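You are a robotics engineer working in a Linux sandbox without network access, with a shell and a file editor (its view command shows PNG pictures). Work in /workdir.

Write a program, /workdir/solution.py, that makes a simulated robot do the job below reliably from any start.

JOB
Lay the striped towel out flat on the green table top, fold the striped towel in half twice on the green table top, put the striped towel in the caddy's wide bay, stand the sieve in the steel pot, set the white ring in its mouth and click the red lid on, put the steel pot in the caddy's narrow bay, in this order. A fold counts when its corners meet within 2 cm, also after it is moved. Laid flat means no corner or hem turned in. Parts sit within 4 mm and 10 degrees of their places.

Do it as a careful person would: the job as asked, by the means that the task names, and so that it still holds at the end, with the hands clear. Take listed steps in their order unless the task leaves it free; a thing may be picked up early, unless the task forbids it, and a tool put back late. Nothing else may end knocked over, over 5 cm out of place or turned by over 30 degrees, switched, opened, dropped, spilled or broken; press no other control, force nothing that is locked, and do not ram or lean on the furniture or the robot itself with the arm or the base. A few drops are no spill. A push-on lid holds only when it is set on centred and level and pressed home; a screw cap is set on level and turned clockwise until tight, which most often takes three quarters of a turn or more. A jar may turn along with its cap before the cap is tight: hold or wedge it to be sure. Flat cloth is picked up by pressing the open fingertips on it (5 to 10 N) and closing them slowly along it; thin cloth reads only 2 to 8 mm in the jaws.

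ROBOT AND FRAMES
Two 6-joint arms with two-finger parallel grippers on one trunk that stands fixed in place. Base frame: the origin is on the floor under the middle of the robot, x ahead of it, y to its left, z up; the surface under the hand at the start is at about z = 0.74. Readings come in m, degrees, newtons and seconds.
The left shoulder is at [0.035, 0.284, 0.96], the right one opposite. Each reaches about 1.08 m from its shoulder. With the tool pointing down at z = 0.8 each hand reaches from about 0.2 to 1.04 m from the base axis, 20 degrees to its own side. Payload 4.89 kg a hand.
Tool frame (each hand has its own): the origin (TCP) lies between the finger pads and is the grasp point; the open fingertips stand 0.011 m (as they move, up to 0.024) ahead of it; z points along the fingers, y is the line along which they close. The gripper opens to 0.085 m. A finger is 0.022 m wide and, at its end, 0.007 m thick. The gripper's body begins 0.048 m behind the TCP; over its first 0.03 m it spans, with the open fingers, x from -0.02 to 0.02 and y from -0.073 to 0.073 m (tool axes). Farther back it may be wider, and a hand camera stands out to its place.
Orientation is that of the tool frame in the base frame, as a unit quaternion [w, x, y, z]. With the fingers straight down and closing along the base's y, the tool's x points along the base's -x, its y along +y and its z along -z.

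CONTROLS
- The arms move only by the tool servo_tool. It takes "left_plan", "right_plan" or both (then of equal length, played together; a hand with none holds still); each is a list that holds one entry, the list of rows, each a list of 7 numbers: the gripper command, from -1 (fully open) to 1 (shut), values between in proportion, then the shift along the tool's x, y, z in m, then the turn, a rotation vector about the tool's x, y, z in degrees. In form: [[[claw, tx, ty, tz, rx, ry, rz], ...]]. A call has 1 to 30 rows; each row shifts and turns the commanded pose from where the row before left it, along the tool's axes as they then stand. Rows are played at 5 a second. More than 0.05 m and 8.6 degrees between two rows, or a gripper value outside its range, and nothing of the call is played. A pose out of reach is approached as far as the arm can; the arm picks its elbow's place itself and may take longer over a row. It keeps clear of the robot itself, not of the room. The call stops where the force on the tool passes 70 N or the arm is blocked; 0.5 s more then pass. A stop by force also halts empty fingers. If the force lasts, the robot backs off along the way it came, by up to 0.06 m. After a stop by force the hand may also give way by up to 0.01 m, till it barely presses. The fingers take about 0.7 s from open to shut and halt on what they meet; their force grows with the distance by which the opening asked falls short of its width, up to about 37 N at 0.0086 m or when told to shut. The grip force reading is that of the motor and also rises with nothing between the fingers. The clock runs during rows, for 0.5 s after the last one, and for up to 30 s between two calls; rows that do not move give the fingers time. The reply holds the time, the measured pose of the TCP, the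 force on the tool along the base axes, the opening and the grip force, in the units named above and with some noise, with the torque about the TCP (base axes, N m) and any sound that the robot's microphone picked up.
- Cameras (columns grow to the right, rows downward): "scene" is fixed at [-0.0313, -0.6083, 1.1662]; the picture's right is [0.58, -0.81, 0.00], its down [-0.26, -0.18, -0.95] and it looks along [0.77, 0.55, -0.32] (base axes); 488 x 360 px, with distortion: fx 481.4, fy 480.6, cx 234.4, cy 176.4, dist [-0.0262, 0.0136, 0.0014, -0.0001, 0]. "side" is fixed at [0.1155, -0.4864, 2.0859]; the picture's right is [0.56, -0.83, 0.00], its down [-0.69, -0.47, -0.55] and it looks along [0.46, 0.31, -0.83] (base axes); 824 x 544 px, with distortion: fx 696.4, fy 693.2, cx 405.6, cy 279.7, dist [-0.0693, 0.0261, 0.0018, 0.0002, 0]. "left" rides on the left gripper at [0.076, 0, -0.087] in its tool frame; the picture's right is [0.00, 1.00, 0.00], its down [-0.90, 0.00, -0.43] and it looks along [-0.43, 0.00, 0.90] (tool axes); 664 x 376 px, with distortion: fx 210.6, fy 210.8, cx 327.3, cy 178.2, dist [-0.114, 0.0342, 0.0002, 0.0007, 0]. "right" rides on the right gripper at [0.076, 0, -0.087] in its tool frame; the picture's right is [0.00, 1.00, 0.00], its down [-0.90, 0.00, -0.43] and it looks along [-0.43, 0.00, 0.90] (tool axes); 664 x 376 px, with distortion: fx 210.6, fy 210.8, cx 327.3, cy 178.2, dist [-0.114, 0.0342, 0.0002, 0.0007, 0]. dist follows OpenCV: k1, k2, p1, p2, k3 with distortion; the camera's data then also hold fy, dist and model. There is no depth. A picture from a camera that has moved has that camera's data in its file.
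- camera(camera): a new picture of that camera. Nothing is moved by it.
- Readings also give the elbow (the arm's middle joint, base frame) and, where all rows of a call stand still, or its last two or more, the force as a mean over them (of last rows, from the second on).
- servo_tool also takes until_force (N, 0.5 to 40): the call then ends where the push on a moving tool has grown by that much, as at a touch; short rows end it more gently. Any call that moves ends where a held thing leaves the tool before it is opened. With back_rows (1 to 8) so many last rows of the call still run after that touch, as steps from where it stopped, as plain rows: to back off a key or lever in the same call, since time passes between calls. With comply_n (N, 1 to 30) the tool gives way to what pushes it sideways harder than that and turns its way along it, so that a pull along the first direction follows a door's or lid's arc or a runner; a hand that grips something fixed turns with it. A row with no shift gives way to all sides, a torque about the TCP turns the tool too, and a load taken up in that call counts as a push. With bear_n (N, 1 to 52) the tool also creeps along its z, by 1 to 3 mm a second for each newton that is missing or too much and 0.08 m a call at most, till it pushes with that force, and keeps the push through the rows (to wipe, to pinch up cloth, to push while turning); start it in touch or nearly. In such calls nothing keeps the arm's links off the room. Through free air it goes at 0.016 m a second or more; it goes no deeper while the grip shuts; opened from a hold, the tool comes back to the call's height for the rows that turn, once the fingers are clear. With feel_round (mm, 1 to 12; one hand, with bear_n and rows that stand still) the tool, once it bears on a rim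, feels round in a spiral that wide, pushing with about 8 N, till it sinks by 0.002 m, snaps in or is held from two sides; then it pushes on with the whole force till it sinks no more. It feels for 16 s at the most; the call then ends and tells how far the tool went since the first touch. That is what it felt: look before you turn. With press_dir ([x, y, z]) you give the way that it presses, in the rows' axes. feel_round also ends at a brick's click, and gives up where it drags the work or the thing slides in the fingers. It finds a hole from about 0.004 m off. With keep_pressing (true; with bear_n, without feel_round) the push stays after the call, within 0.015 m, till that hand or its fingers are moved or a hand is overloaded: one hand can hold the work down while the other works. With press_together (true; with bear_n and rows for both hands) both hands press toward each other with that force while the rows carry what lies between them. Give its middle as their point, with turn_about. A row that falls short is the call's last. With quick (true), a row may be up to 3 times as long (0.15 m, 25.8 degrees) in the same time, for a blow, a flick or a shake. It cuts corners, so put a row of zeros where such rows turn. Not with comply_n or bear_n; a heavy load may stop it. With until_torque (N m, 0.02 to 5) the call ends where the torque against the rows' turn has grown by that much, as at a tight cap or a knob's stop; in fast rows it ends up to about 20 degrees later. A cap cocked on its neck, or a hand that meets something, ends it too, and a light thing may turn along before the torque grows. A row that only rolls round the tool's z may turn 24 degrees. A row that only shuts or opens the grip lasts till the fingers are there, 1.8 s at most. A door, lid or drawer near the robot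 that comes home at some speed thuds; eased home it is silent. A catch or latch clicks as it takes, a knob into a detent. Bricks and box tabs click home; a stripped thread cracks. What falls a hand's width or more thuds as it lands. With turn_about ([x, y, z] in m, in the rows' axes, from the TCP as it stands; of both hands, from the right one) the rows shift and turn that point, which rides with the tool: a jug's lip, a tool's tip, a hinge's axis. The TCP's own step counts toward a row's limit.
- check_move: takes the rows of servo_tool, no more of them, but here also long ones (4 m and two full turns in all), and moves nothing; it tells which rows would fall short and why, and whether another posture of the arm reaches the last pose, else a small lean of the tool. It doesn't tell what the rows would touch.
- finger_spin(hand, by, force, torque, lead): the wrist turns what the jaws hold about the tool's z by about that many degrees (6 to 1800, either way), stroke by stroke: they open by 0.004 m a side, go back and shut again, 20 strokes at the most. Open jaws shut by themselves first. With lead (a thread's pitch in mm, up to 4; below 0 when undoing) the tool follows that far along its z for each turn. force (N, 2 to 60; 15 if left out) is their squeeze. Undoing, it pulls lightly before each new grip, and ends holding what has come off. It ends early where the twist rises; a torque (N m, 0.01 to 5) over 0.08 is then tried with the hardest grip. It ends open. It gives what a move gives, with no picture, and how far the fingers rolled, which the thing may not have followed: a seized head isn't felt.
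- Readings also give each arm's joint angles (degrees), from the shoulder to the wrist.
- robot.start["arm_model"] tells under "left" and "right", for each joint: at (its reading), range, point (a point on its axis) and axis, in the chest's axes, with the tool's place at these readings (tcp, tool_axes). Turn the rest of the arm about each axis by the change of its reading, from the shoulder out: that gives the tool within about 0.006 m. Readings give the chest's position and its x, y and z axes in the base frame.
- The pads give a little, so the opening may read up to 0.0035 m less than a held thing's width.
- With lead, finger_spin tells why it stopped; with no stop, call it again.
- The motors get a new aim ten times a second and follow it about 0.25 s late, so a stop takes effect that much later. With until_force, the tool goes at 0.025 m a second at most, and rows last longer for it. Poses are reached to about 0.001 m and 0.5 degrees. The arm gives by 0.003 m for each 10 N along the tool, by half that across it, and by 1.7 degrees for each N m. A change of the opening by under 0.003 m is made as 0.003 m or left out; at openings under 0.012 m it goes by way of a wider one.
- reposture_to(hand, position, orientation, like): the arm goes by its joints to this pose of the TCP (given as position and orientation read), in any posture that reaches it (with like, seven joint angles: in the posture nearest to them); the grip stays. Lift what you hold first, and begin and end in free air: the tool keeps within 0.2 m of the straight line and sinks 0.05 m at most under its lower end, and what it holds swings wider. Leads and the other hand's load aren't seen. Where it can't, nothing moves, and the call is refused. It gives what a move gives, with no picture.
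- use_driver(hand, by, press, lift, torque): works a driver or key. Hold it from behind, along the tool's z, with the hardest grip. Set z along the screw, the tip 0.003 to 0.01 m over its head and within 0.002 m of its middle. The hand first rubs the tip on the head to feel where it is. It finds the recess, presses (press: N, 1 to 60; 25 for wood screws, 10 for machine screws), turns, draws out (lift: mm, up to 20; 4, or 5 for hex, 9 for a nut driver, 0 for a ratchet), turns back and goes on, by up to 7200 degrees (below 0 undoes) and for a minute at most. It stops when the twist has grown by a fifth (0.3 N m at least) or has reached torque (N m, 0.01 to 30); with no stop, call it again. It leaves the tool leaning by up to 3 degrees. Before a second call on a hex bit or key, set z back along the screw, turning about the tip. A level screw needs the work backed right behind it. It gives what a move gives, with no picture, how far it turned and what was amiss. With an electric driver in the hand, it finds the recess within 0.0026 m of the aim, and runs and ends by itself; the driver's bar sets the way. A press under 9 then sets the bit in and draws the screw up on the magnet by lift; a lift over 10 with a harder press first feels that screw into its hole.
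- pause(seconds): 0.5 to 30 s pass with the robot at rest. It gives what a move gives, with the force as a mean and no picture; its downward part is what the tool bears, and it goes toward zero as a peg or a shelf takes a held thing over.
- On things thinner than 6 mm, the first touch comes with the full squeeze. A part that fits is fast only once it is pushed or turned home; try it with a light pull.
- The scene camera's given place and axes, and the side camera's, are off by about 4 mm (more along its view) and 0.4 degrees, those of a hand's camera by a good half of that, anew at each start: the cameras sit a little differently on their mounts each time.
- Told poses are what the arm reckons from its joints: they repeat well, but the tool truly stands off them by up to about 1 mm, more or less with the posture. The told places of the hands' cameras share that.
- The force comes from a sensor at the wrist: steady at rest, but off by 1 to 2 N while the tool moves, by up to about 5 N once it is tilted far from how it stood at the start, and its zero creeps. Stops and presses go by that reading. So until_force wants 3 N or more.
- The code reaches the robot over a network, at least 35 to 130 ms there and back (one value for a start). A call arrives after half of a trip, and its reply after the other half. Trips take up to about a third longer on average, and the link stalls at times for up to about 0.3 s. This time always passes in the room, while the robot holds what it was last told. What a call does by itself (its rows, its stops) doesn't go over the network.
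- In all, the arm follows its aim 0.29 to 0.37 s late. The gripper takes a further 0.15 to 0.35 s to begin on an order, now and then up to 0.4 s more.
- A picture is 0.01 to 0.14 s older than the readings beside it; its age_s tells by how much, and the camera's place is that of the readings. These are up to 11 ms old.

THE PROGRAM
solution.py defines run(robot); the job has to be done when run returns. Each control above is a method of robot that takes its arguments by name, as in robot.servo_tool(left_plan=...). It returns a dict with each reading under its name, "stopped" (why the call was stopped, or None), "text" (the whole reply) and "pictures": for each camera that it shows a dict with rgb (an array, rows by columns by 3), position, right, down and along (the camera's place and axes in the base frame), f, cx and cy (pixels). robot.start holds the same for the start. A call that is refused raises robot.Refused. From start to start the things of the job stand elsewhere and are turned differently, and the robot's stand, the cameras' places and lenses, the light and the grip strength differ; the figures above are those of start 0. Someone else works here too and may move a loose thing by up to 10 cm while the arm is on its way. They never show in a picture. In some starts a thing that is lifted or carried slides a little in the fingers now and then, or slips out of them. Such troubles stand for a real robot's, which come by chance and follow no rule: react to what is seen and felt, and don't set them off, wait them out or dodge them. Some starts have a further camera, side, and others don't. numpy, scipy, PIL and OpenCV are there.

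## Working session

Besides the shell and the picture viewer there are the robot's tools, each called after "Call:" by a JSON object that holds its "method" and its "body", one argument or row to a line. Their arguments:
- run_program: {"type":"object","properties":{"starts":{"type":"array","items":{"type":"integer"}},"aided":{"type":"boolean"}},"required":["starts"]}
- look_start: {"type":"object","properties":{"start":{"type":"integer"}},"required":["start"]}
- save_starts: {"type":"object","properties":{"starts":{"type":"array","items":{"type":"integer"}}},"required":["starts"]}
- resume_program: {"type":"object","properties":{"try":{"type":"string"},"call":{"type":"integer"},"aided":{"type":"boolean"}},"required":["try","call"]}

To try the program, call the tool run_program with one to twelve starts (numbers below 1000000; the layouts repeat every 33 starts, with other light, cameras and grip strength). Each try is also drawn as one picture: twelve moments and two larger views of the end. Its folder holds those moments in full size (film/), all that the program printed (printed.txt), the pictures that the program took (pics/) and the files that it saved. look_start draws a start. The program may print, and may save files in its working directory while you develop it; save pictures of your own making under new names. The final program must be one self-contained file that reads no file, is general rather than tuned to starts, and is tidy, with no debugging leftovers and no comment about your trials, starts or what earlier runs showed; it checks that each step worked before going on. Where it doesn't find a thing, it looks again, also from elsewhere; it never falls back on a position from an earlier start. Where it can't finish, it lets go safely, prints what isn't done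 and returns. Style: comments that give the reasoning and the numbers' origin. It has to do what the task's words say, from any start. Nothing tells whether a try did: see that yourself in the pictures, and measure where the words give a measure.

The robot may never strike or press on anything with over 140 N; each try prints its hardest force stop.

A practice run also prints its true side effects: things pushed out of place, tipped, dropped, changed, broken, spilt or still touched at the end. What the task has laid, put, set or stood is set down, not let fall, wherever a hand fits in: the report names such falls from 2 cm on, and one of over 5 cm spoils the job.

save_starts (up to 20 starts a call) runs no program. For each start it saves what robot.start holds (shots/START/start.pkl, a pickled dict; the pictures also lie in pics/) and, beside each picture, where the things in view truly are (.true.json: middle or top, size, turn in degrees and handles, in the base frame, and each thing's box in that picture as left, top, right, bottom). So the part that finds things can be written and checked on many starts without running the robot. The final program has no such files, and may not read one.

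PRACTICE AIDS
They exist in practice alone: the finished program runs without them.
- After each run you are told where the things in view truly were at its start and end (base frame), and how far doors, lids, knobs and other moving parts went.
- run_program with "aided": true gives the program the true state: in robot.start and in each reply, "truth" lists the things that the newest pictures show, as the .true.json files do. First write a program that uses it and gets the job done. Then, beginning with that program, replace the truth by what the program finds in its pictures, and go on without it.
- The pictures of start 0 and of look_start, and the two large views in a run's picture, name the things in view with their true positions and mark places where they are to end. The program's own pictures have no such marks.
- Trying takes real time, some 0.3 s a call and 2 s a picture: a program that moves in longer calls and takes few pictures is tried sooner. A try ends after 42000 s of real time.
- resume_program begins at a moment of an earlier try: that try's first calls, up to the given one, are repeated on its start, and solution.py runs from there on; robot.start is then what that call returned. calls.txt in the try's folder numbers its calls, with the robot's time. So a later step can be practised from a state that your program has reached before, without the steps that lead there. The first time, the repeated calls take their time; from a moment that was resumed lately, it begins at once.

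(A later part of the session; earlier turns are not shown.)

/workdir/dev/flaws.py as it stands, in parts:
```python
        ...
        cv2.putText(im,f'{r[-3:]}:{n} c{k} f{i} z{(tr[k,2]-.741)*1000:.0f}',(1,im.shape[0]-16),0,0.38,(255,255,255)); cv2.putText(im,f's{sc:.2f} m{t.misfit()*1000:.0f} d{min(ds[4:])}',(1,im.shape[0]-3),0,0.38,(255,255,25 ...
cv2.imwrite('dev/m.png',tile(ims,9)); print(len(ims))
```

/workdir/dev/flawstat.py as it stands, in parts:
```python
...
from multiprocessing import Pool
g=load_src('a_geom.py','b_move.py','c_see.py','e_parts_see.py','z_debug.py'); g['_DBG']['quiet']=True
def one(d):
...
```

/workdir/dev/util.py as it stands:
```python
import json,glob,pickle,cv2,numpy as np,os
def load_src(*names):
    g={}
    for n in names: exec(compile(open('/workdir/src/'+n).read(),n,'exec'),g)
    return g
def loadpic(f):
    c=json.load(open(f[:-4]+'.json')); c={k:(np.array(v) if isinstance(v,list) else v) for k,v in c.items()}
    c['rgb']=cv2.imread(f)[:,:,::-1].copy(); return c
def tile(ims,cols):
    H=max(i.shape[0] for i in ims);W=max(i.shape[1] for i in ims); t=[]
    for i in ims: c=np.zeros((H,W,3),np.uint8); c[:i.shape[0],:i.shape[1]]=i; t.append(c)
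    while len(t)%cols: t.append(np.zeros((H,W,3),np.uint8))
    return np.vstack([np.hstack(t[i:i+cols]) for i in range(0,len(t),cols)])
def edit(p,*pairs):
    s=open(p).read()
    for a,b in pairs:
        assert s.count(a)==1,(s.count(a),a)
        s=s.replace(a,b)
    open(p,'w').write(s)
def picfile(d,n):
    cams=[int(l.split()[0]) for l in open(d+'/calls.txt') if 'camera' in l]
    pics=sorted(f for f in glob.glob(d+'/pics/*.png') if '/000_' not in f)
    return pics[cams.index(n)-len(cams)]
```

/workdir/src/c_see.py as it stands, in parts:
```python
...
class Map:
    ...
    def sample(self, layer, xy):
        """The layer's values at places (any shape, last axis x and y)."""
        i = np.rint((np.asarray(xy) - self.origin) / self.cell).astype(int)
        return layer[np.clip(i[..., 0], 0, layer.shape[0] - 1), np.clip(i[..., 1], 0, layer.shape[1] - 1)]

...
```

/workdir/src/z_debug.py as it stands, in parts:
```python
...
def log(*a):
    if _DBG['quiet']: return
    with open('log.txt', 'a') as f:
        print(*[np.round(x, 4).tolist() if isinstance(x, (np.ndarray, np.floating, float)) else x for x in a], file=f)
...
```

Call:
{"method": "run_program", "body": {
  "starts": [331,340,333,277,283,215,328,336,322,282,217,200],
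  "aided": true
}}

```text
start 331: the program ran to its end; ended at 473 s after 272 calls; force stops 0; side effects: none; picture: runs/049_start331/film.png
truly, at the start (base frame, m): striped towel middle [0.885, 0.292, 0.76], its own corners [[0.782, 0.235, 0.761], [0.839, 0.297, 0.741], [0.993, 0.381, 0.741], [0.931, 0.208, 0.741]], 22% lying open; green table top top [0.875, 0.2, 0.74], turned -90.0 degrees; caddy's wide bay top [0.905, -0.163, 0.745], turned -90.0 degrees; steel pot middle [0.725, -0.175, 0.768], turned 165.0 degrees; brass sieve middle [0.653, -0.161, 0.764], turned 76.0 degrees; splash ring middle [0.721, -0.248, 0.747], turned -175.0 degrees; washer lid middle [0.679, -0.323, 0.75], turned 89.0 degrees; caddy's narrow bay top [0.905, -0.29, 0.745], turned -90.0 degrees
truly, at the end (base frame, m): striped towel middle [0.907, -0.158, 0.749], its own corners [[0.803, -0.096, 0.747], [0.806, -0.096, 0.746], [0.808, -0.091, 0.758], [0.807, -0.093, 0.753]], 25% lying open; green table top top [0.875, 0.2, 0.74], turned -90.0 degrees; caddy's wide bay top [0.905, -0.163, 0.745], turned -90.0 degrees; steel pot middle [0.903, -0.289, 0.773], turned 164.0 degrees; brass sieve middle [0.904, -0.288, 0.773], turned 81.0 degrees; splash ring middle [0.904, -0.289, 0.802], turned -176.0 degrees; washer lid middle [0.903, -0.289, 0.802], turned 90.0 degrees; caddy's narrow bay top [0.905, -0.29, 0.745], turned -90.0 degrees; folded yellow t-shirt middle [0.808, 0.598, 0.77], turned -89.0 degrees; folded yellow t-shirt middle [0.803, 0.602, 0.75], turned -91.0 degrees; wooden caddy middle [0.905, -0.2, 0.756], turned -90.0 degrees; door lever middle [0.489, 0.822, 1.021], turned to -0.0 degrees (shut 0.0, open 40.0)
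truly, parts that move: door lever turns from 0 (shut) to 40 (open) degrees: -0 at the start, -0 to -0 on the way, -0 at the end
The job is done.

start 340: the program ran to its end; ended at 351 s after 211 calls; force stops 0; side effects: none; picture: runs/049_start340/film.png
truly, at the start (base frame, m): striped towel middle [0.907, 0.221, 0.762], its own corners [[0.802, 0.167, 0.744], [0.865, 0.23, 0.741], [1.012, 0.302, 0.741], [0.95, 0.155, 0.741]], 20% lying open; green table top top [0.875, 0.15, 0.74], turned -90.0 degrees; caddy's wide bay top [0.905, -0.213, 0.745], turned -90.0 degrees; steel pot middle [0.615, -0.201, 0.768], turned -80.0 degrees; brass sieve middle [0.717, -0.172, 0.764], turned -75.0 degrees; splash ring middle [0.694, -0.315, 0.747], turned -165.0 degrees; washer lid middle [0.717, -0.418, 0.75], turned -70.0 degrees; caddy's narrow bay top [0.905, -0.34, 0.745], turned -90.0 degrees; wooden caddy middle [0.905, -0.25, 0.756], turned -90.0 degrees
truly, at the end (base frame, m): striped towel middle [0.908, -0.209, 0.749], its own corners [[0.806, -0.149, 0.754], [0.807, -0.153, 0.753], [0.804, -0.147, 0.751], [0.806, -0.148, 0.746]], 27% lying open; green table top top [0.875, 0.15, 0.74], turned -90.0 degrees; caddy's wide bay top [0.905, -0.213, 0.745], turned -90.0 degrees; steel pot middle [0.901, -0.343, 0.773], turned -79.0 degrees; brass sieve middle [0.902, -0.342, 0.773], turned -75.0 degrees; splash ring middle [0.901, -0.343, 0.802], turned -164.0 degrees; washer lid middle [0.901, -0.343, 0.802], turned -69.0 degrees; caddy's narrow bay top [0.905, -0.34, 0.745], turned -90.0 degrees; folded yellow t-shirt middle [0.808, 0.548, 0.77], turned -89.0 degrees; folded yellow t-shirt middle [0.803, 0.552, 0.75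], turned -91.0 degrees; door lever middle [0.489, 0.772, 1.021], turned to -0.0 degrees (shut 0.0, open 40.0); wooden caddy middle [0.905, -0.25, 0.756], turned -90.0 degrees
truly, parts that move: door lever turns from 0 (shut) to 40 (open) degrees: -0 at the start, -0 to -0 on the way, -0 at the end
The job is done.

start 333: the program ran to its end; ended at 423 s after 230 calls; force stops 0; side effects: none; picture: runs/049_start333/film.png
truly, at the start (base frame, m): striped towel middle [0.922, 0.25, 0.762], its own corners [[0.818, 0.205, 0.743], [0.882, 0.26, 0.741], [1.029, 0.329, 0.741], [0.976, 0.196, 0.754]], 18% lying open; green table top top [0.875, 0.2, 0.74], turned -90.0 degrees; caddy's wide bay top [0.905, -0.163, 0.745], turned -90.0 degrees; steel pot middle [0.665, -0.089, 0.768], turned -34.0 degrees; brass sieve middle [0.704, -0.196, 0.764], turned 93.0 degrees; splash ring middle [0.638, -0.174, 0.747], turned -165.0 degrees; washer lid middle [0.699, -0.269, 0.75], turned -118.0 degrees; caddy's narrow bay top [0.905, -0.29, 0.745], turned -90.0 degrees; wooden caddy middle [0.905, -0.2, 0.756], turned -90.0 degrees; folded yellow t-shirt middle [0.808, 0.598, 0.77], turned -89.0 degrees
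truly, at the end (base frame, m): striped towel middle [0.903, -0.153, 0.749], its own corners [[0.802, -0.091, 0.75], [0.799, -0.094, 0.749], [0.799, -0.092, 0.748], [0.801, -0.093, 0.746]], 26% lying open; green table top top [0.875, 0.2, 0.74], turned -90.0 degrees; caddy's wide bay top [0.905, -0.163, 0.745], turned -90.0 degrees; steel pot middle [0.902, -0.291, 0.773], turned -37.0 degrees; brass sieve middle [0.902, -0.29, 0.773], turned 93.0 degrees; splash ring middle [0.902, -0.291, 0.802], turned -160.0 degrees; washer lid middle [0.902, -0.291, 0.802], turned -113.0 degrees; caddy's narrow bay top [0.905, -0.29, 0.745], turned -90.0 degrees; folded yellow t-shirt middle [0.808, 0.598, 0.77], turned -89.0 degrees; folded yellow t-shirt middle [0.803, 0.602, 0.75], turned -91.0 degrees; wooden caddy middle [0.905, -0.2, 0.756], turned -90.0 degrees; door lever middle [0.489, 0.822, 1.021], turned to -0.0 degrees (shut 0.0, open 40.0)
truly, parts that move: door lever turns from 0 (shut) to 40 (open) degrees: -0 at the start, -0 to -0 on the way, -0 at the end
The job is done.

start 277: the program ran to its end; ended at 385 s after 235 calls; force stops 0; side effects: none; picture: runs/049_start277/film.png
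truly, at the start (base frame, m): striped towel middle [0.903, 0.219, 0.758], its own corners [[0.786, 0.174, 0.768], [0.857, 0.221, 0.741], [1.005, 0.266, 0.748], [0.89, 0.315, 0.741]], 24% lying open; green table top top [0.875, 0.15, 0.74], turned -90.0 degrees; caddy's wide bay top [0.905, -0.213, 0.745], turned -90.0 degrees; steel pot middle [0.733, -0.17, 0.768], turned 85.0 degrees; brass sieve middle [0.722, -0.25, 0.764], turned -172.0 degrees; splash ring middle [0.646, -0.184, 0.747], turned -39.0 degrees; washer lid middle [0.682, -0.362, 0.75], turned -2.0 degrees; caddy's narrow bay top [0.905, -0.34, 0.745], turned -90.0 degrees; wooden caddy middle [0.905, -0.25, 0.756], turned -90.0 degrees
truly, at the end (base frame, m): striped towel middle [0.906, -0.21, 0.749], its own corners [[0.805, -0.142, 0.75], [0.81, -0.143, 0.751], [0.805, -0.149, 0.746], [0.806, -0.141, 0.748]], 26% lying open; green table top top [0.875, 0.15, 0.74], turned -90.0 degrees; caddy's wide bay top [0.905, -0.213, 0.745], turned -90.0 degrees; steel pot middle [0.902, -0.341, 0.773], turned 86.0 degrees; brass sieve middle [0.902, -0.341, 0.773], turned -173.0 degrees; splash ring middle [0.902, -0.341, 0.802], turned -39.0 degrees; washer lid middle [0.902, -0.341, 0.802], turned 4.0 degrees; caddy's narrow bay top [0.905, -0.34, 0.745], turned -90.0 degrees; folded yellow t-shirt middle [0.808, 0.548, 0.77], turned -89.0 degrees; folded yellow t-shirt middle [0.803, 0.552, 0.75], turned -91.0 degrees; door lever middle [0.489, 0.772, 1.021], turned to -0.0 degrees (shut 0.0, open 40.0); wooden caddy middle [0.905, -0.25, 0.756], turned -90.0 degrees
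truly, parts that move: door lever turns from 0 (shut) to 40 (open) degrees: -0 at the start, -0 to -0 on the way, -0 at the end
The job is done.

start 283: the program ran to its end; ended at 383 s after 242 calls; force stops 0; side effects: none; picture: runs/049_start283/film.png
truly, at the start (base frame, m): striped towel middle [0.912, 0.129, 0.76], its own corners [[0.805, 0.078, 0.76], [0.864, 0.156, 0.741], [1.026, 0.213, 0.741], [0.962, 0.033, 0.741]], 23% lying open; caddy's wide bay top [0.955, -0.213, 0.745], turned -90.0 degrees; steel pot middle [0.73, -0.153, 0.768], turned 56.0 degrees; brass sieve middle [0.706, -0.264, 0.764], turned -107.0 degrees; splash ring middle [0.771, -0.26, 0.747], turned 179.0 degrees; washer lid middle [0.735, -0.356, 0.75], turned -16.0 degrees; caddy's narrow bay top [0.955, -0.34, 0.745], turned -90.0 degrees; wooden caddy middle [0.955, -0.25, 0.756], turned -90.0 degrees
truly, at the end (base frame, m): striped towel middle [0.959, -0.211, 0.749], its own corners [[0.855, -0.152, 0.753], [0.858, -0.15, 0.752], [0.857, -0.151, 0.75], [0.858, -0.148, 0.75]], 26% lying open; green table top top [0.925, 0.15, 0.74], turned -90.0 degrees; caddy's wide bay top [0.955, -0.213, 0.745], turned -90.0 degrees; steel pot middle [0.954, -0.343, 0.773], turned 54.0 degrees; brass sieve middle [0.953, -0.343, 0.773], turned -108.0 degrees; splash ring middle [0.954, -0.344, 0.802], turned -178.0 degrees; washer lid middle [0.954, -0.343, 0.802], turned -16.0 degrees; caddy's narrow bay top [0.955, -0.34, 0.745], turned -90.0 degrees; door lever middle [0.539, 0.772, 1.021], turned to -0.0 degrees (shut 0.0, open 40.0); folded yellow t-shirt middle [0.858, 0.548, 0.77], turned -89.0 degrees; folded yellow t-shirt middle [0.853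, 0.552, 0.75], turned -91.0 degrees; wooden caddy middle [0.955, -0.25, 0.756], turned -90.0 degrees
truly, parts that move: door lever turns from 0 (shut) to 40 (open) degrees: -0 at the start, -0 to -0 on the way, -0 at the end
The job is done.

start 215: the program ran to its end; ended at 405 s after 230 calls; force stops 0; side effects: none; picture: runs/049_start215/film.png
truly, at the start (base frame, m): striped towel middle [0.906, 0.158, 0.758], its own corners [[0.771, 0.143, 0.773], [0.868, 0.166, 0.741], [1.013, 0.236, 0.741], [0.919, 0.059, 0.741]], 25% lying open; green table top top [0.875, 0.15, 0.74], turned -90.0 degrees; caddy's wide bay top [0.905, -0.213, 0.745], turned -90.0 degrees; steel pot middle [0.723, -0.158, 0.768], turned 53.0 degrees; brass sieve middle [0.681, -0.291, 0.764], turned -166.0 degrees; splash ring middle [0.635, -0.145, 0.747], turned -111.0 degrees; washer lid middle [0.664, -0.364, 0.75], turned 88.0 degrees; caddy's narrow bay top [0.905, -0.34, 0.745], turned -90.0 degrees; wooden caddy middle [0.905, -0.25, 0.756], turned -90.0 degrees
truly, at the end (base frame, m): striped towel middle [0.91, -0.208, 0.749], its own corners [[0.805, -0.148, 0.75], [0.81, -0.147, 0.746], [0.812, -0.142, 0.751], [0.811, -0.143, 0.749]], 26% lying open; green table top top [0.875, 0.15, 0.74], turned -90.0 degrees; caddy's wide bay top [0.905, -0.213, 0.745], turned -90.0 degrees; steel pot middle [0.906, -0.342, 0.773], turned 52.0 degrees; brass sieve middle [0.906, -0.341, 0.773], turned -167.0 degrees; splash ring middle [0.906, -0.341, 0.802], turned -111.0 degrees; washer lid middle [0.906, -0.342, 0.802], turned 88.0 degrees; caddy's narrow bay top [0.905, -0.34, 0.745], turned -90.0 degrees; folded yellow t-shirt middle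 [0.808, 0.548, 0.77], turned -89.0 degrees; folded yellow t-shirt middle [0.803, 0.552, 0.75], turned -91.0 degrees; door lever middle [0.489, 0.772, 1.021], turned to -0.0 degrees (shut 0.0, open 40.0); wooden caddy middle [0.905, -0.25, 0.756], turned -90.0 degrees
truly, parts that move: door lever turns from 0 (shut) to 40 (open) degrees: -0 at the start, -0 to -0 on the way, -0 at the end
The job is done.

start 328: the program ran to its end; ended at 325 s after 203 calls; force stops 0; side effects: none; picture: runs/049_start328/film.png
truly, at the start (base frame, m): striped towel middle [0.927, 0.206, 0.762], its own corners [[0.807, 0.177, 0.755], [0.88, 0.222, 0.741], [1.044, 0.27, 0.743], [0.923, 0.232, 0.795]], 19% lying open; green table top top [0.875, 0.15, 0.74], turned -90.0 degrees; caddy's wide bay top [0.905, -0.213, 0.745], turned -90.0 degrees; steel pot middle [0.663, -0.136, 0.768], turned -6.0 degrees; brass sieve middle [0.65, -0.217, 0.764], turned -103.0 degrees; splash ring middle [0.727, -0.236, 0.747], turned -101.0 degrees; washer lid middle [0.69, -0.319, 0.75], turned -51.0 degrees; caddy's narrow bay top [0.905, -0.34, 0.745], turned -90.0 degrees
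truly, at the end (base frame, m): striped towel middle [0.904, -0.206, 0.749], its own corners [[0.801, -0.143, 0.75], [0.802, -0.142, 0.746], [0.808, -0.139, 0.753], [0.82, -0.158, 0.753]], 26% lying open; green table top top [0.875, 0.15, 0.74], turned -90.0 degrees; caddy's wide bay top [0.905, -0.213, 0.745], turned -90.0 degrees; steel pot middle [0.903, -0.341, 0.773], turned -4.0 degrees; brass sieve middle [0.904, -0.341, 0.773], turned -102.0 degrees; splash ring middle [0.903, -0.34, 0.802], turned -96.0 degrees; washer lid middle [0.903, -0.341, 0.802], turned -49.0 degrees; caddy's narrow bay top [0.905, -0.34, 0.745], turned -90.0 degrees; folded yellow t-shirt middle [0.808, 0.548, 0.77], turned -89.0 degrees; folded yellow t-shirt middle [0.803, 0.552, 0.75], turned -91.0 degrees; door lever middle [0.489, 0.772, 1.021], turned to -0.0 degrees (shut 0.0, open 40.0); wooden caddy middle [0.905, -0.25, 0.756], turned -90.0 degrees
truly, parts that move: door lever turns from 0 (shut) to 40 (open) degrees: -0 at the start, -0 to -0 on the way, -0 at the end
The job is done.

start 336: the program ran to its end; ended at 331 s after 211 calls; force stops 0; side effects: none; picture: runs/049_start336/film.png
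truly, at the start (base frame, m): striped towel middle [0.87, 0.256, 0.76], its own corners [[0.757, 0.228, 0.757], [0.834, 0.257, 0.741], [0.994, 0.332, 0.741], [0.895, 0.164, 0.741]], 23% lying open; green table top top [0.875, 0.2, 0.74], turned -90.0 degrees; caddy's wide bay top [0.905, -0.163, 0.745], turned -90.0 degrees; steel pot middle [0.642, -0.214, 0.768], turned -19.0 degrees; brass sieve middle [0.683, -0.105, 0.764], turned -94.0 degrees; splash ring middle [0.726, -0.221, 0.747], turned 174.0 degrees; washer lid middle [0.67, -0.308, 0.75], turned 173.0 degrees; caddy's narrow bay top [0.905, -0.29, 0.745], turned -90.0 degrees; wooden caddy middle [0.905, -0.2, 0.756], turned -90.0 degrees
truly, at the end (base frame, m): striped towel middle [0.899, -0.158, 0.749], its own corners [[0.801, -0.096, 0.751], [0.797, -0.1, 0.751], [0.796, -0.099, 0.75], [0.798, -0.099, 0.747]], 26% lying open; green table top top [0.875, 0.2, 0.74], turned -90.0 degrees; caddy's wide bay top [0.905, -0.163, 0.745], turned -90.0 degrees; steel pot middle [0.902, -0.291, 0.773], turned -18.0 degrees; brass sieve middle [0.902, -0.29, 0.773], turned -93.0 degrees; splash ring middle [0.902, -0.29, 0.802], turned 174.0 degrees; washer lid middle [0.902, -0.291, 0.802], turned 173.0 degrees; caddy's narrow bay top [0.905, -0.29, 0.745], turned -90.0 degrees; folded yellow t-shirt middle [0.808, 0.598, 0.77], turned -89.0 degrees; folded yellow t-shirt middle [0.803, 0.602, 0.75], turned -91.0 degrees; wooden caddy middle [0.905, -0.2, 0.756], turned -90.0 degrees; door lever middle [0.489, 0.822, 1.021], turned to -0.0 degrees (shut 0.0, open 40.0)
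truly, parts that move: door lever turns from 0 (shut) to 40 (open) degrees: -0 at the start, -0 to -0 on the way, -0 at the end
The job is done.

start 322: the program ran to its end; ended at 595 s after 292 calls; force stops 0; side effects: none; picture: runs/049_start322/film.png
truly, at the start (base frame, m): striped towel middle [0.846, 0.164, 0.759], its own corners [[0.732, 0.126, 0.742], [0.803, 0.187, 0.741], [0.953, 0.232, 0.741], [0.885, 0.073, 0.741]], 22% lying open; green table top top [0.875, 0.15, 0.74], turned -90.0 degrees; caddy's wide bay top [0.905, -0.213, 0.745], turned -90.0 degrees; steel pot middle [0.682, -0.126, 0.768], turned 142.0 degrees; brass sieve middle [0.685, -0.313, 0.764], turned -77.0 degrees; splash ring middle [0.708, -0.213, 0.747], turned -25.0 degrees; washer lid middle [0.687, -0.384, 0.75], turned -95.0 degrees; caddy's narrow bay top [0.905, -0.34, 0.745], turned -90.0 degrees; wooden caddy middle [0.905, -0.25, 0.756], turned -90.0 degrees
truly, at the end (base frame, m): striped towel middle [0.907, -0.21, 0.749], its own corners [[0.81, -0.146, 0.762], [0.81, -0.144, 0.756], [0.802, -0.152, 0.747], [0.806, -0.151, 0.746]], 27% lying open; green table top top [0.875, 0.15, 0.74], turned -90.0 degrees; caddy's wide bay top [0.905, -0.213, 0.745], turned -90.0 degrees; steel pot middle [0.907, -0.338, 0.773], turned 147.0 degrees; brass sieve middle [0.906, -0.337, 0.773], turned -70.0 degrees; splash ring middle [0.907, -0.338, 0.802], turned -27.0 degrees; washer lid middle [0.907, -0.338, 0.802], turned -95.0 degrees; caddy's narrow bay top [0.905, -0.34, 0.745], turned -90.0 degrees; folded yellow t-shirt middle [0.808, 0.548, 0.77], turned -89.0 degrees; folded yellow t-shirt middle [0.803, 0.552, 0.75], turned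 -91.0 degrees; door lever middle [0.489, 0.772, 1.021], turned to -0.0 degrees (shut 0.0, open 40.0); wooden caddy middle [0.905, -0.25, 0.756], turned -90.0 degrees
truly, parts that move: door lever turns from 0 (shut) to 40 (open) degrees: -0 at the start, -0 to -0 on the way, -0 at the end
The job is done.

start 282: the program ran to its end; ended at 378 s after 235 calls; force stops 0; side effects: none; picture: runs/049_start282/film.png
truly, at the start (base frame, m): striped towel middle [0.898, 0.148, 0.761], its own corners [[0.793, 0.101, 0.756], [0.859, 0.155, 0.741], [0.994, 0.243, 0.741], [0.903, 0.234, 0.741]], 21% lying open; green table top top [0.925, 0.15, 0.74], turned -90.0 degrees; caddy's wide bay top [0.955, -0.213, 0.745], turned -90.0 degrees; steel pot middle [0.766, -0.176, 0.768], turned -94.0 degrees; brass sieve middle [0.723, -0.299, 0.764], turned -86.0 degrees; splash ring middle [0.698, -0.17, 0.747], turned 175.0 degrees; washer lid middle [0.721, -0.372, 0.75], turned -142.0 degrees; caddy's narrow bay top [0.955, -0.34, 0.745], turned -90.0 degrees
truly, at the end (base frame, m): striped towel middle [0.958, -0.208, 0.749], its own corners [[0.857, -0.146, 0.746], [0.856, -0.146, 0.748], [0.857, -0.143, 0.755], [0.86, -0.142, 0.754]], 26% lying open; green table top top [0.925, 0.15, 0.74], turned -90.0 degrees; caddy's wide bay top [0.955, -0.213, 0.745], turned -90.0 degrees; steel pot middle [0.952, -0.339, 0.773], turned -94.0 degrees; brass sieve middle [0.952, -0.338, 0.773], turned -84.0 degrees; splash ring middle [0.952, -0.339, 0.802], turned 179.0 degrees; washer lid middle [0.952, -0.339, 0.802], turned -138.0 degrees; caddy's narrow bay top [0.955, -0.34, 0.745], turned -90.0 degrees; door lever middle [0.539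, 0.772, 1.021], turned to -0.0 degrees (shut 0.0, open 40.0); folded yellow t-shirt middle [0.858, 0.548, 0.77], turned -89.0 degrees; folded yellow t-shirt middle [0.853, 0.552, 0.75], turned -91.0 degrees; wooden caddy middle [0.955, -0.25, 0.756], turned -90.0 degrees
truly, parts that move: door lever turns from 0 (shut) to 40 (open) degrees: -0 at the start, -0 to -0 on the way, -0 at the end
The job is done.

start 217: the program ran to its end; ended at 639 s after 334 calls; force stops 0; side effects: none; picture: runs/049_start217/film.png
truly, at the start (base frame, m): striped towel middle [0.912, 0.129, 0.76], its own corners [[0.805, 0.078, 0.76], [0.864, 0.156, 0.741], [1.026, 0.213, 0.741], [0.962, 0.033, 0.741]], 23% lying open; caddy's wide bay top [0.955, -0.213, 0.745], turned -90.0 degrees; steel pot middle [0.73, -0.153, 0.768], turned 56.0 degrees; brass sieve middle [0.706, -0.264, 0.764], turned -107.0 degrees; splash ring middle [0.771, -0.26, 0.747], turned 179.0 degrees; washer lid middle [0.735, -0.356, 0.75], turned -16.0 degrees; caddy's narrow bay top [0.955, -0.34, 0.745], turned -90.0 degrees
truly, at the end (base frame, m): striped towel middle [0.956, -0.211, 0.75], its own corners [[0.858, -0.149, 0.754], [0.865, -0.139, 0.749], [0.853, -0.147, 0.751], [0.855, -0.153, 0.754]], 27% lying open; green table top top [0.925, 0.15, 0.74], turned -90.0 degrees; caddy's wide bay top [0.955, -0.213, 0.745], turned -90.0 degrees; steel pot middle [0.954, -0.342, 0.773], turned 54.0 degrees; brass sieve middle [0.955, -0.342, 0.773], turned -109.0 degrees; splash ring middle [0.954, -0.342, 0.802], turned 176.0 degrees; washer lid middle [0.954, -0.342, 0.802], turned -16.0 degrees; caddy's narrow bay top [0.955, -0.34, 0.745], turned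 -90.0 degrees; door lever middle [0.539, 0.772, 1.021], turned to -0.0 degrees (shut 0.0, open 40.0); folded yellow t-shirt middle [0.858, 0.548, 0.77], turned -89.0 degrees; folded yellow t-shirt middle [0.853, 0.552, 0.75], turned -91.0 degrees; wooden caddy middle [0.955, -0.25, 0.756], turned -90.0 degrees
truly, parts that move: door lever turns from 0 (shut) to 40 (open) degrees: -0 at the start, -0 to -0 on the way, -0 at the end
The job is done.

start 200: the program ran to its end; ended at 408 s after 239 calls; force stops 0; side effects: none; picture: runs/049_start200/film.png
truly, at the start (base frame, m): striped towel middle [0.968, 0.261, 0.76], its own corners [[0.838, 0.206, 0.758], [0.927, 0.228, 0.741], [1.053, 0.365, 0.741], [1.004, 0.356, 0.741]], 20% lying open; green table top top [0.875, 0.2, 0.74], turned -90.0 degrees; caddy's wide bay top [0.905, -0.163, 0.745], turned -90.0 degrees; steel pot middle [0.718, -0.111, 0.768], turned -159.0 degrees; brass sieve middle [0.667, -0.247, 0.764], turned 60.0 degrees; splash ring middle [0.624, -0.069, 0.747], turned -14.0 degrees; washer lid middle [0.669, -0.331, 0.75], turned 28.0 degrees; caddy's narrow bay top [0.905, -0.29, 0.745], turned -90.0 degrees; wooden caddy middle [0.905, -0.2, 0.756], turned -90.0 degrees
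truly, at the end (base frame, m): striped towel middle [0.901, -0.156, 0.748], its own corners [[0.798, -0.095, 0.755], [0.803, -0.092, 0.753], [0.798, -0.098, 0.746], [0.799, -0.094, 0.747]], 26% lying open; green table top top [0.875, 0.2, 0.74], turned -90.0 degrees; caddy's wide bay top [0.905, -0.163, 0.745], turned -90.0 degrees; steel pot middle [0.905, -0.29, 0.773], turned -154.0 degrees; brass sieve middle [0.905, -0.291, 0.773], turned 66.0 degrees; splash ring middle [0.905, -0.29, 0.802], turned -10.0 degrees; washer lid middle [0.905, -0.29, 0.802], turned 28.0 degrees; caddy's narrow bay top [0.905, -0.29, 0.745], turned -90.0 degrees; folded yellow t-shirt middle [0.808, 0.598, 0.77], turned -89.0 degrees; folded yellow t-shirt middle [0.803, 0.602, 0.75], turned -91.0 degrees; wooden caddy middle [0.905, -0.2, 0.756], turned -90.0 degrees; door lever middle [0.489, 0.822, 1.021], turned to -0.0 degrees (shut 0.0, open 40.0)
truly, parts that move: door lever turns from 0 (shut) to 40 (open) degrees: -0 at the start, -0 to -0 on the way, -0 at the end
The job is done.
```

```bash
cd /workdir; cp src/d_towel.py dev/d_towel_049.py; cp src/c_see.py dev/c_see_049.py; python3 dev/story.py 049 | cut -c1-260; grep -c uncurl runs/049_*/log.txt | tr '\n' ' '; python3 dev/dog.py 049
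```

```text
200 H p BLOCK H p BLOCK f e 
     FLAT[79]@162 e F1[103][1, 5] T e FOLD2[129](9) TURNED2[137](9) e STOWED[158](10)True BLOCK BLOCK BLOCK BLOCK DONE@405
215 H slip H BLOCK p p BLOCK f e 
     FLAT[67]@134 e F1[91][8, 6] T e FOLD2[117](7) TURNED2[125](7) e STOWED[146](9)True BLOCK BLOCK BLOCK BLOCK DONE@403
217 H BLOCK p BLOCK p BLOCK H BLOCK f e p p BLOCK p BLOCK H p BLOCK H BLOCK f e 
     FLAT[173]@397 e F1[197][6, 24] T e FOLD2[225](8) TURNED2[233](7) e STOWED[254](18)True BLOCK BLOCK BLOCK BLOCK DONE@636
277 H H p BLOCK f e 
     FLAT[69]@145 e F1[93][2, 8] T e FOLD2[121](9) TURNED2[129](9) e STOWED[150](9)True BLOCK BLOCK BLOCK BLOCK DONE@383
282 H H p BLOCK f e 
     FLAT[66]@133 e F1[90][2, 2] T e FOLD2[118](10) TURNED2[126](10) e STOWED[147](9)True BLOCK BLOCK BLOCK BLOCK BLOCK DONE@375
283 H H p BLOCK f e 
     FLAT[67]@139 e F1[91][5, 4] T e FOLD2[119](6) TURNED2[127](6) e STOWED[148](6)True BLOCK BLOCK BLOCK BLOCK DONE@380
322 H p f e f e f e 
     FLAT[93]@169 e F1[118][9, 3] T e FOLD2[142](19) TURNED2[150](19) e STOWED[171](18)True BLOCK BLOCK BLOCK BLOCK BLOCK BLOCK BLOCK BLOCK BLOCK DONE@593
328 H BLOCK f e 
     FLAT[41]@77 e F1[65][8, 26] T e FOLD2[89](27) TURNED2[97](28) e STOWED[118](25)True BLOCK BLOCK BLOCK BLOCK BLOCK DONE@323
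331 H H BLOCK H BLOCK p BLOCK H p f e 
     FLAT[112]@246 e F1[136][13, 6] T e FOLD2[160](18) TURNED2[168](16) e STOWED[189](13)True BLOCK BLOCK BLOCK BLOCK DONE@471
333 H p BLOCK f e 
     FLAT[51]@101 e F1[75][4, 2] T e FOLD2[101](5) TURNED2[109](4) e STOWED[130](5)True BLOCK BLOCK BLOCK BLOCK BLOCK BLOCK DONE@420
336 H p BLOCK f e 
     FLAT[52]@101 e F1[76][9, 4] T e FOLD2[102](6) TURNED2[110](5) e STOWED[131](6)True BLOCK BLOCK BLOCK BLOCK DONE@328
340 H p BLOCK f e 
     FLAT[52]@98 e F1[76][7, 10] T e FOLD2[102](9) TURNED2[110](8) e STOWED[131](9)True BLOCK BLOCK BLOCK BLOCK DONE@348
runs/049_start200/log.txt:0 runs/049_start215/log.txt:0 runs/049_start217/log.txt:0 runs/049_start277/log.txt:0 runs/049_start282/log.txt:0 runs/049_start283/log.txt:0 runs/049_start322/log.txt:0 runs/049_start328/log.txt:0 runs/049_start331/log.txt:1 runs/049_start333/log.txt:0 runs/049_start336/log.txt:0 runs/049_start340/log.txt:0 049_200 H3 t1 p21 H3 t1 p30 f21 FLAT(497,497) z[2, 3, 0, 0]
049_215 H2 H0 t2 p03 p03 (497,480)f12 FLAT(500,493) z[3, 0, 0, 0]
049_217 H2 t0 p2- p2- H- t2 f03 (498,393)p12 p0- p0- H2 t0 p30 H- t0 f21 FLAT(496,485) z[8, 20, 3, 0]
049_277 H0 t3 H3 t1 p30 (494,497)f21 FLAT(498,498) z[2, 2, 3, 0]
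049_282 H3 t1 H1 t3 p12 (491,495)f03 FLAT(497,497) z[3, 2, 7, 5]
049_283 H0 t3 H3 t1 p30 (486,496)f21 FLAT(495,494) z[2, 15, 6, 0]
049_322 H2 t0 p21 (493,476)f30 (500,491)f21 (493,488)f30 FLAT(499,495) z[1, 0, 7, 1]
049_328 H0 t- f12 FLAT(498,482) z[0, 1, 2, 11]
049_331 H3 H2 t- H3 t- p21 H- t2 p03 (498,488)f12 FLAT(500,494) z[0, 0, 4, 4]
049_333 H2 t0 p21 (495,480)f30 FLAT(502,495) z[0, 0, 0, 2]
049_336 H2 t0 p21 (489,476)f30 FLAT(496,491) z[0, 0, 0, 0]
049_340 H2 t0 p21 (483,475)f30 FLAT(499,492) z[3, 0, 1, 1]
```

```bash
cd /workdir; grep -v "^\[" runs/049_start328/log.txt | uniq | cut -c1-200 | sed -n '/FLAT/,/STOWED/p' | head -70
```

```text
FLAT
   TRUE [[0.645, 0.364, 0.741], [0.919, 0.345, 0.742], [0.907, -0.06, 0.743], [0.634, -0.044, 0.752]] open 0.99 top 0.752 d01,23,03,12,02,13 [275, 274, 408, 405, 498, 482]
   corner [0.6451, 0.3648] vs guess [3.0, 1.0] vs true [0.0, 1.0] bare 0.75
   corner [0.6337, -0.0424] vs guess [5.0, 9.0] vs true [-0.0, 2.0] bare 0.6944
edge [np.float64(0.60475), np.float64(0.6062500000000001)] [[0.5998, 0.3469], [0.6013, -0.0244]] -0.0
   lean left 60
   lean right 90
   TRUE [[0.587, 0.363, 0.747], [0.864, 0.357, 0.742], [0.863, -0.055, 0.742], [0.589, -0.043, 0.754]] open 0.99 top 0.754 d01,23,03,12,02,13 [277, 275, 406, 412, 501, 486]
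   TRUE [[0.587, 0.363, 0.747], [0.864, 0.357, 0.742], [0.863, -0.055, 0.742], [0.59, -0.042, 0.754]] open 0.99 top 0.754 d01,23,03,12,02,13 [277, 274, 405, 412, 501, 484]
   TRUE [[0.585, 0.362, 0.748], [0.858, 0.36, 0.742], [0.863, -0.053, 0.742], [0.606, -0.03, 0.741]] open 0.98 top 0.751 d01,23,03,12,02,13 [273, 258, 393, 413, 500, 464]
   TRUE [[0.725, 0.362, 0.811], [0.786, 0.362, 0.742], [0.79, -0.046, 0.742], [0.715, -0.031, 0.791]] open 0.57 top 0.811 d01,23,03,12,02,13 [92, 91, 394, 408, 419, 402]
   corner [0.7861, 0.3622] vs guess [13.0, -3.0] vs true [0.0, 0.0] bare 0.7222
release left [0.7701, 0.3472] -30.0
   TRUE [[0.726, 0.362, 0.811], [0.786, 0.362, 0.742], [0.79, -0.046, 0.742], [0.715, -0.031, 0.791]] open 0.57 top 0.811 d01,23,03,12,02,13 [91, 91, 394, 408, 419, 402]
   corner [0.7896, -0.0467] vs guess [15.0, -4.0] vs true [-0.0, -1.0] bare 0.75
release right [0.7776, -0.0317] -21.0
   TRUE [[0.776, 0.362, 0.768], [0.785, 0.361, 0.742], [0.795, -0.05, 0.742], [0.774, -0.038, 0.748]] open 0.52 top 0.768 d01,23,03,12,02,13 [28, 25, 401, 411, 413, 399]
   TRUE [[0.783, 0.364, 0.749], [0.785, 0.362, 0.741], [0.795, -0.05, 0.741], [0.78, -0.036, 0.743]] open 0.52 top 0.756 d01,23,03,12,02,13 [8, 21, 400, 412, 414, 398]
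   TRUE [[0.783, 0.364, 0.748], [0.785, 0.362, 0.741], [0.795, -0.05, 0.742], [0.775, -0.034, 0.742]] open 0.52 top 0.754 d01,23,03,12,02,13 [8, 26, 398, 412, 414, 396]
shape? 1 [0.1381, 0.1403, 0.4145, 0.4264] 0.0065 0.003
FOLD1
shape? 2 [0.1381, 0.1403, 0.4145, 0.4264] 0.0065 0.003
   TRUE [[1.048, 0.152, 0.747], [1.047, 0.149, 0.741], [0.639, 0.091, 0.742], [0.653, 0.114, 0.742]] open 0.52 top 0.754 d01,23,03,12,02,13 [7, 27, 397, 412, 414, 396]
TURNED
shape? 2 [0.1369, 0.1403, 0.414, 0.4224] 0.0067 0.0023
   TRUE [[1.048, 0.152, 0.747], [1.047, 0.149, 0.741], [0.639, 0.091, 0.742], [0.653, 0.114, 0.742]] open 0.52 top 0.754 d01,23,03,12,02,13 [7, 27, 397, 412, 414, 396]
   corner [0.6382, 0.0918] vs guess [-1.0, -5.0] vs true [-1.0, 1.0] bare 0.7778
edge [np.float64(0.605)] [[0.5983, 0.1266]] 7.9981
   lean left 84
   TRUE [[1.003, 0.148, 0.747], [1.002, 0.145, 0.741], [0.592, 0.084, 0.74], [0.606, 0.107, 0.742]] open 0.52 top 0.751 d01,23,03,12,02,13 [7, 27, 399, 415, 416, 398]
   TRUE [[1.003, 0.148, 0.747], [1.002, 0.145, 0.741], [0.59, 0.085, 0.744], [0.605, 0.108, 0.742]] open 0.52 top 0.751 d01,23,03,12,02,13 [7, 28, 400, 416, 418, 399]
   TRUE [[0.865, 0.127, 0.747], [0.865, 0.125, 0.741], [0.797, 0.113, 0.811], [0.782, 0.131, 0.794]] open 0.28 top 0.812 d01,23,03,12,02,13 [6, 29, 95, 98, 94, 99]
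   corner [0.8646, 0.1258] vs guess [19.0, 5.0] vs true [-0.0, 1.0] bare 0.7222
release left [0.8441, 0.1603] -18.8082
   TRUE [[0.865, 0.127, 0.747], [0.865, 0.125, 0.741], [0.851, 0.119, 0.77], [0.84, 0.138, 0.751]] open 0.26 top 0.77 d01,23,03,12,02,13 [6, 29, 28, 33, 28, 30]
   TRUE [[0.865, 0.127, 0.746], [0.865, 0.125, 0.741], [0.86, 0.12, 0.747], [0.842, 0.137, 0.748]] open 0.27 top 0.761 d01,23,03,12,02,13 [5, 25, 25, 9, 9, 27]
shape? 2 [0.1394, 0.1426, 0.2053, 0.2074] 0.0046 0.0052
FOLD2
shape? 4 [0.1394, 0.1426, 0.2053, 0.2074] 0.0046 0.0052
   TRUE [[0.865, 0.127, 0.746], [0.865, 0.125, 0.741], [0.86, 0.12, 0.747], [0.842, 0.137, 0.748]] open 0.27 top 0.761 d01,23,03,12,02,13 [5, 25, 25, 9, 9, 27]
height 0.0116
shape? 4 [0.1394, 0.1426, 0.2053, 0.2074] 0.0046 0.0052
   TRUE [[0.632, 0.217, 0.746], [0.632, 0.219, 0.741], [0.637, 0.221, 0.747], [0.652, 0.201, 0.748]] open 0.26 top 0.761 d01,23,03,12,02,13 [5, 25, 26, 8, 6, 28]
TURNED2 169.6579
shape? 4 [0.1404, 0.1407, 0.2063, 0.2078] 0.0034 0.0087
caddy 0.0118
caddy [0.8914, -0.2522] [-0.0133, -0.9999] [0.01810000091791153, 0.07079999893903732, 0.367900013923645, 0.08320000022649765]
caddy 0.118
caddy [0.831, -0.224] [-1.0, 0.0] [0.009600000455975533, 0.48190000653266907, 0.0, 0.0]
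   TRUE [[0.632, 0.217, 0.746], [0.632, 0.219, 0.741], [0.637, 0.221, 0.747], [0.652, 0.201, 0.748]] open 0.26 top 0.761 d01,23,03,12,02,13 [5, 25, 26, 8, 6, 28]
caddy 0.004
caddy [0.906, -0.25] [-0.0, -1.0] [0.011900000274181366, 0.06310000270605087, 0.7049999833106995, 0.09510000050067902]
   TRUE [[0.632, 0.217, 0.746], [0.632, 0.219, 0.741], [0.637, 0.221, 0.747], [0.652, 0.201, 0.748]] open 0.26 top 0.761 d01,23,03,12,02,13 [5, 25, 26, 8, 6, 28]
   corner [0.6363, 0.2187] vs guess [4.0, -2.0] vs true [-1.0, -2.0] bare 0.6944
edge [np.float64(0.607)] [[0.6018, 0.161]] -0.9264
   lean right 60
   TRUE [[0.582, 0.218, 0.747], [0.584, 0.216, 0.733], [0.588, 0.223, 0.747], [0.602, 0.203, 0.75]] open 0.26 top 0.761 d01,23,03,12,02,13 [14, 25, 25, 16, 8, 28]
   TRUE [[0.579, 0.218, 0.758], [0.576, 0.216, 0.742], [0.587, 0.222, 0.768], [0.598, 0.204, 0.756]] open 0.26 top 0.768 d01,23,03,12,02,13 [16, 24, 24, 29, 13, 29]
   TRUE [[1.047, -0.143, 1.048], [1.037, -0.143, 1.034], [1.057, -0.138, 1.05], [1.062, -0.157, 1.035]] open 0.08 top 1.05 d01,23,03,12,02,13 [17, 25, 24, 26, 11, 29]
   TRUE [[0.83, -0.144, 0.791], [0.815, -0.147, 0.777], [0.841, -0.139, 0.791], [0.842, -0.158, 0.776]] open 0.24 top 0.791 d01,23,03,12,02,13 [21, 24, 24, 31, 12, 29]
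   TRUE [[0.801, -0.143, 0.75], [0.802, -0.142, 0.746], [0.808, -0.139, 0.753], [0.82, -0.158, 0.753]] open 0.26 top 0.769 d01,23,03,12,02,13 [4, 22, 24, 10, 9, 25]
caddy 0.004
caddy [0.906, -0.25] [-0.0, -1.0] [0.0, 0.0, 0.0, 0.7573999762535095]
shape? 4 [0.136, 0.1361, 0.1997, 0.2038] 0.0043 0.0056
STOWED True
```

```bash
cd /workdir; cat > dev/scoopw.py <<'E'
import sys,re,glob,json,numpy as np,pickle
out=[]
for d in sorted(sum([glob.glob(f'runs/{n}_start*') for n in sys.argv[1:]],[])):
    L=open(d+'/log.txt').read().split('\n'); tr=None; kind='s'
    def T(i,step):
        while 0<=i<len(L):
            if L[i].startswith('   TRUE [['): return np.array(json.loads(L[i][8:L[i].index(']]')+2]))
            i+=step
    for i,l in enumerate(L):
        if l.startswith('FLAT'): kind='F'; flat=T(i,-1)
        if l.startswith('hem'): kind='s'; flat=T(i,-1)
        if l.startswith('edge') and l.count('float64')==2 and i+14<len(L):
            places=np.array(json.loads(l[l.index('[['):l.index(']]')+2]))
            j=[k for k in range(i,i+14) if ' 9 rows' in L[k] and 'quick' not in L[k] and 'w=0.00' in L[k]]
            if not j: continue
            j=j[0]; n=int(L[j][1:L[j].index(']')]); w=[float(x) for x in re.findall(r'w=([\d.]+)',L[j])]
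            a,b=T(j,-1),T(j,1)
            for h,p,ww in zip('lr',places,w):
                k=np.linalg.norm(a[:,:2]-p,axis=1).argmin()
                out.append((d,n,kind,h,k,ww,round((flat[k,2]-.741)*1000),round((a[k,2]-.741)*1000),np.round((b[k]-a[k])*1000).astype(int).tolist(),np.round((b[k,:2]-p)*1000).astype(int).tolist()))
pickle.dump(out,open('dev/scoopw.pkl','wb'))
print(len(out)); import collections; print(sorted(collections.Counter(o[5] for o in out).items()))
for o in out:
    if o[5]>0.0024 or o[9][0]>-6 or o[6]>7: print(o[0][5:],*o[1:])
E
python3 dev/scoopw.py 027 033 037 049
```

```text
250
[(0.0, 2), (0.0014, 4), (0.0015, 47), (0.0016, 61), (0.0017, 6), (0.0018, 3), (0.0019, 20), (0.002, 35), (0.0021, 29), (0.0022, 2), (0.0023, 11), (0.0024, 9), (0.0025, 5), (0.0027, 2), (0.0029, 6), (0.0032, 3), (0.0034, 1), (0.0036, 1), (0.0039, 2), (0.0048, 1)]
027_start16 181 F r 2 0.002 9 12 [-2, -1, -12] [-13, -21]
027_start22 62 F r 3 0.0021 8 7 [12, 10, -7] [0, -6]
027_start264 62 F l 2 0.0 4 -16 [2, 0, 0] [0, 16]
027_start264 62 F r 1 0.0016 9 8 [-1, 4, -9] [-10, -11]
027_start264 84 F l 2 0.0039 4 7 [-13, -13, 2] [-19, 2]
027_start264 84 F r 1 0.0016 9 4 [-2, 6, -5] [-15, -7]
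027_start267 74 F l 1 0.0025 0 4 [-16, -2, 7] [-19, 12]
027_start275 60 F r 1 0.0016 8 10 [-2, 2, -10] [-10, -12]
027_start283 41 s r 3 0.0021 18 16 [15, 13, -16] [7, -7]
033_start313 49 F l 2 0.0021 8 13 [-7, -1, -4] [-17, 16]
033_start320 57 F l 2 0.0048 0 9 [-14, -10, 5] [-22, 4]
033_start321 79 s l 1 0.0015 8 10 [-5, 0, -3] [-15, 13]
033_start321 79 s r 2 0.002 15 14 [4, 3, -14] [-4, -21]
033_start321 150 s l 3 0.002 8 15 [-10, 0, -7] [-17, 18]
033_start321 150 s r 0 0.0015 10 10 [-1, 0, -9] [-12, -19]
033_start321 169 F l 2 0.0036 0 9 [9, -11, -10] [4, 5]
033_start322 40 s l 3 0.0025 0 10 [-6, -5, 3] [-19, 4]
033_start322 40 s r 0 0.0015 10 13 [-5, -2, -14] [-10, -19]
033_start322 59 s l 2 0.0 0 3 [2, 0, -20] [1, 15]
033_start322 79 F l 2 0.0025 0 7 [16, -2, -8] [9, 13]
033_start325 140 F l 3 0.0017 9 17 [-5, -2, -8] [-14, 16]
033_start328 31 s l 1 0.0029 12 22 [-9, 6, -9] [-20, 16]
033_start328 220 F r 3 0.0019 13 13 [-8, -2, -14] [-18, -20]
033_start329 51 F l 2 0.002 11 11 [-4, 0, -4] [-14, 18]
037_start330 122 F l 1 0.0029 12 23 [-15, 3, -13] [-17, 13]
037_start330 122 F r 2 0.0022 12 11 [-3, 0, -12] [-12, -19]
037_start333 80 F l 3 0.0032 0 8 [-5, -11, -2] [-10, 4]
037_start333 183 s r 2 0.0021 24 24 [-3, 0, -12] [-11, -11]
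037_start333 203 s l 0 0.0027 0 3 [-12, -5, 8] [-19, 8]
037_start333 224 F r 2 0.0027 18 13 [1, 5, -13] [-8, -3]
037_start333 400 s r 0 0.0021 9 8 [-1, 0, -9] [-14, -13]
037_start334 33 s l 1 0.0019 9 17 [-6, 4, -7] [-17, 16]
037_start336 71 F l 2 0.0029 0 6 [-5, -1, 3] [-17, 13]
037_start336 164 s l 1 0.0029 10 18 [-8, -3, -2] [-22, 3]
037_start336 164 s r 3 0.0029 9 9 [0, 0, -9] [-5, -19]
037_start336 185 s l 0 0.0039 12 8 [-4, 2, 0] [113, 22]
037_start336 185 s r 3 0.0023 0 0 [1, 1, 0] [124, -12]
037_start336 409 F r 2 0.0021 3 3 [9, 7, -4] [-3, -8]
037_start339 63 F l 2 0.0032 2 16 [-8, -12, -4] [-19, -1]
049_start217 72 s l 0 0.002 10 5 [-4, -2, 3] [-18, 13]
049_start217 72 s r 3 0.0024 25 21 [4, 3, -13] [-2, -25]
049_start217 164 s l 2 0.002 9 10 [0, 0, -5] [-13, 16]
049_start217 184 F r 0 0.0016 8 11 [2, -6, -11] [-8, -18]
049_start322 42 s l 3 0.0025 0 7 [-6, -4, 3] [-17, 8]
049_start322 63 s l 2 0.0029 0 6 [-17, -12, 8] [-19, 2]
049_start322 84 s l 3 0.0025 0 10 [-6, -5, 3] [-18, 5]
049_start322 105 F l 2 0.0032 7 8 [-3, -13, -3] [-10, 1]
049_start328 32 s l 1 0.0019 9 17 [-7, 3, -9] [-17, 14]
049_start328 52 F r 3 0.0019 11 13 [16, 12, -13] [5, -6]
049_start331 103 s l 1 0.002 11 14 [-10, -1, -6] [-17, 18]
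049_start340 63 F l 2 0.0034 1 6 [-7, -11, 6] [-20, 2]
```

```bash
cd /workdir; cat > dev/scooppics.py <<'E'
import sys; sys.path.insert(0,'dev')
from util import *
g=load_src('a_geom.py')
R=pickle.load(open('dev/scoopw.pkl','rb'))
bad=[o for o in R if o[5]>0 and (o[9][0]>-6) and abs(o[9][0])<50]
import random; random.seed(1)
good=random.sample([o for o in R if o[9][0]<-8 and o[5]>0],9)+[o for o in R if o[0].endswith('049_start217') and o[1]==184 and o[3]=='r']
ims=[]
for o in bad+good:
    p=loadpic(picfile(o[0],o[1]+(1 if o[3]=='l' else 2)))
    im=cv2.resize(p['rgb'][150:290,247:407,::-1],None,fx=1.6,fy=1.6,interpolation=cv2.INTER_CUBIC)
    cv2.putText(im,f'{o[0][5:]} {o[3]} {o[9]}',(2,12),0,0.4,(0,0,255),1); ims.append(im)
cv2.imwrite('dev/m.png',tile(ims,5))
E
python3 dev/scooppics.py
```

```text
(no output)
```

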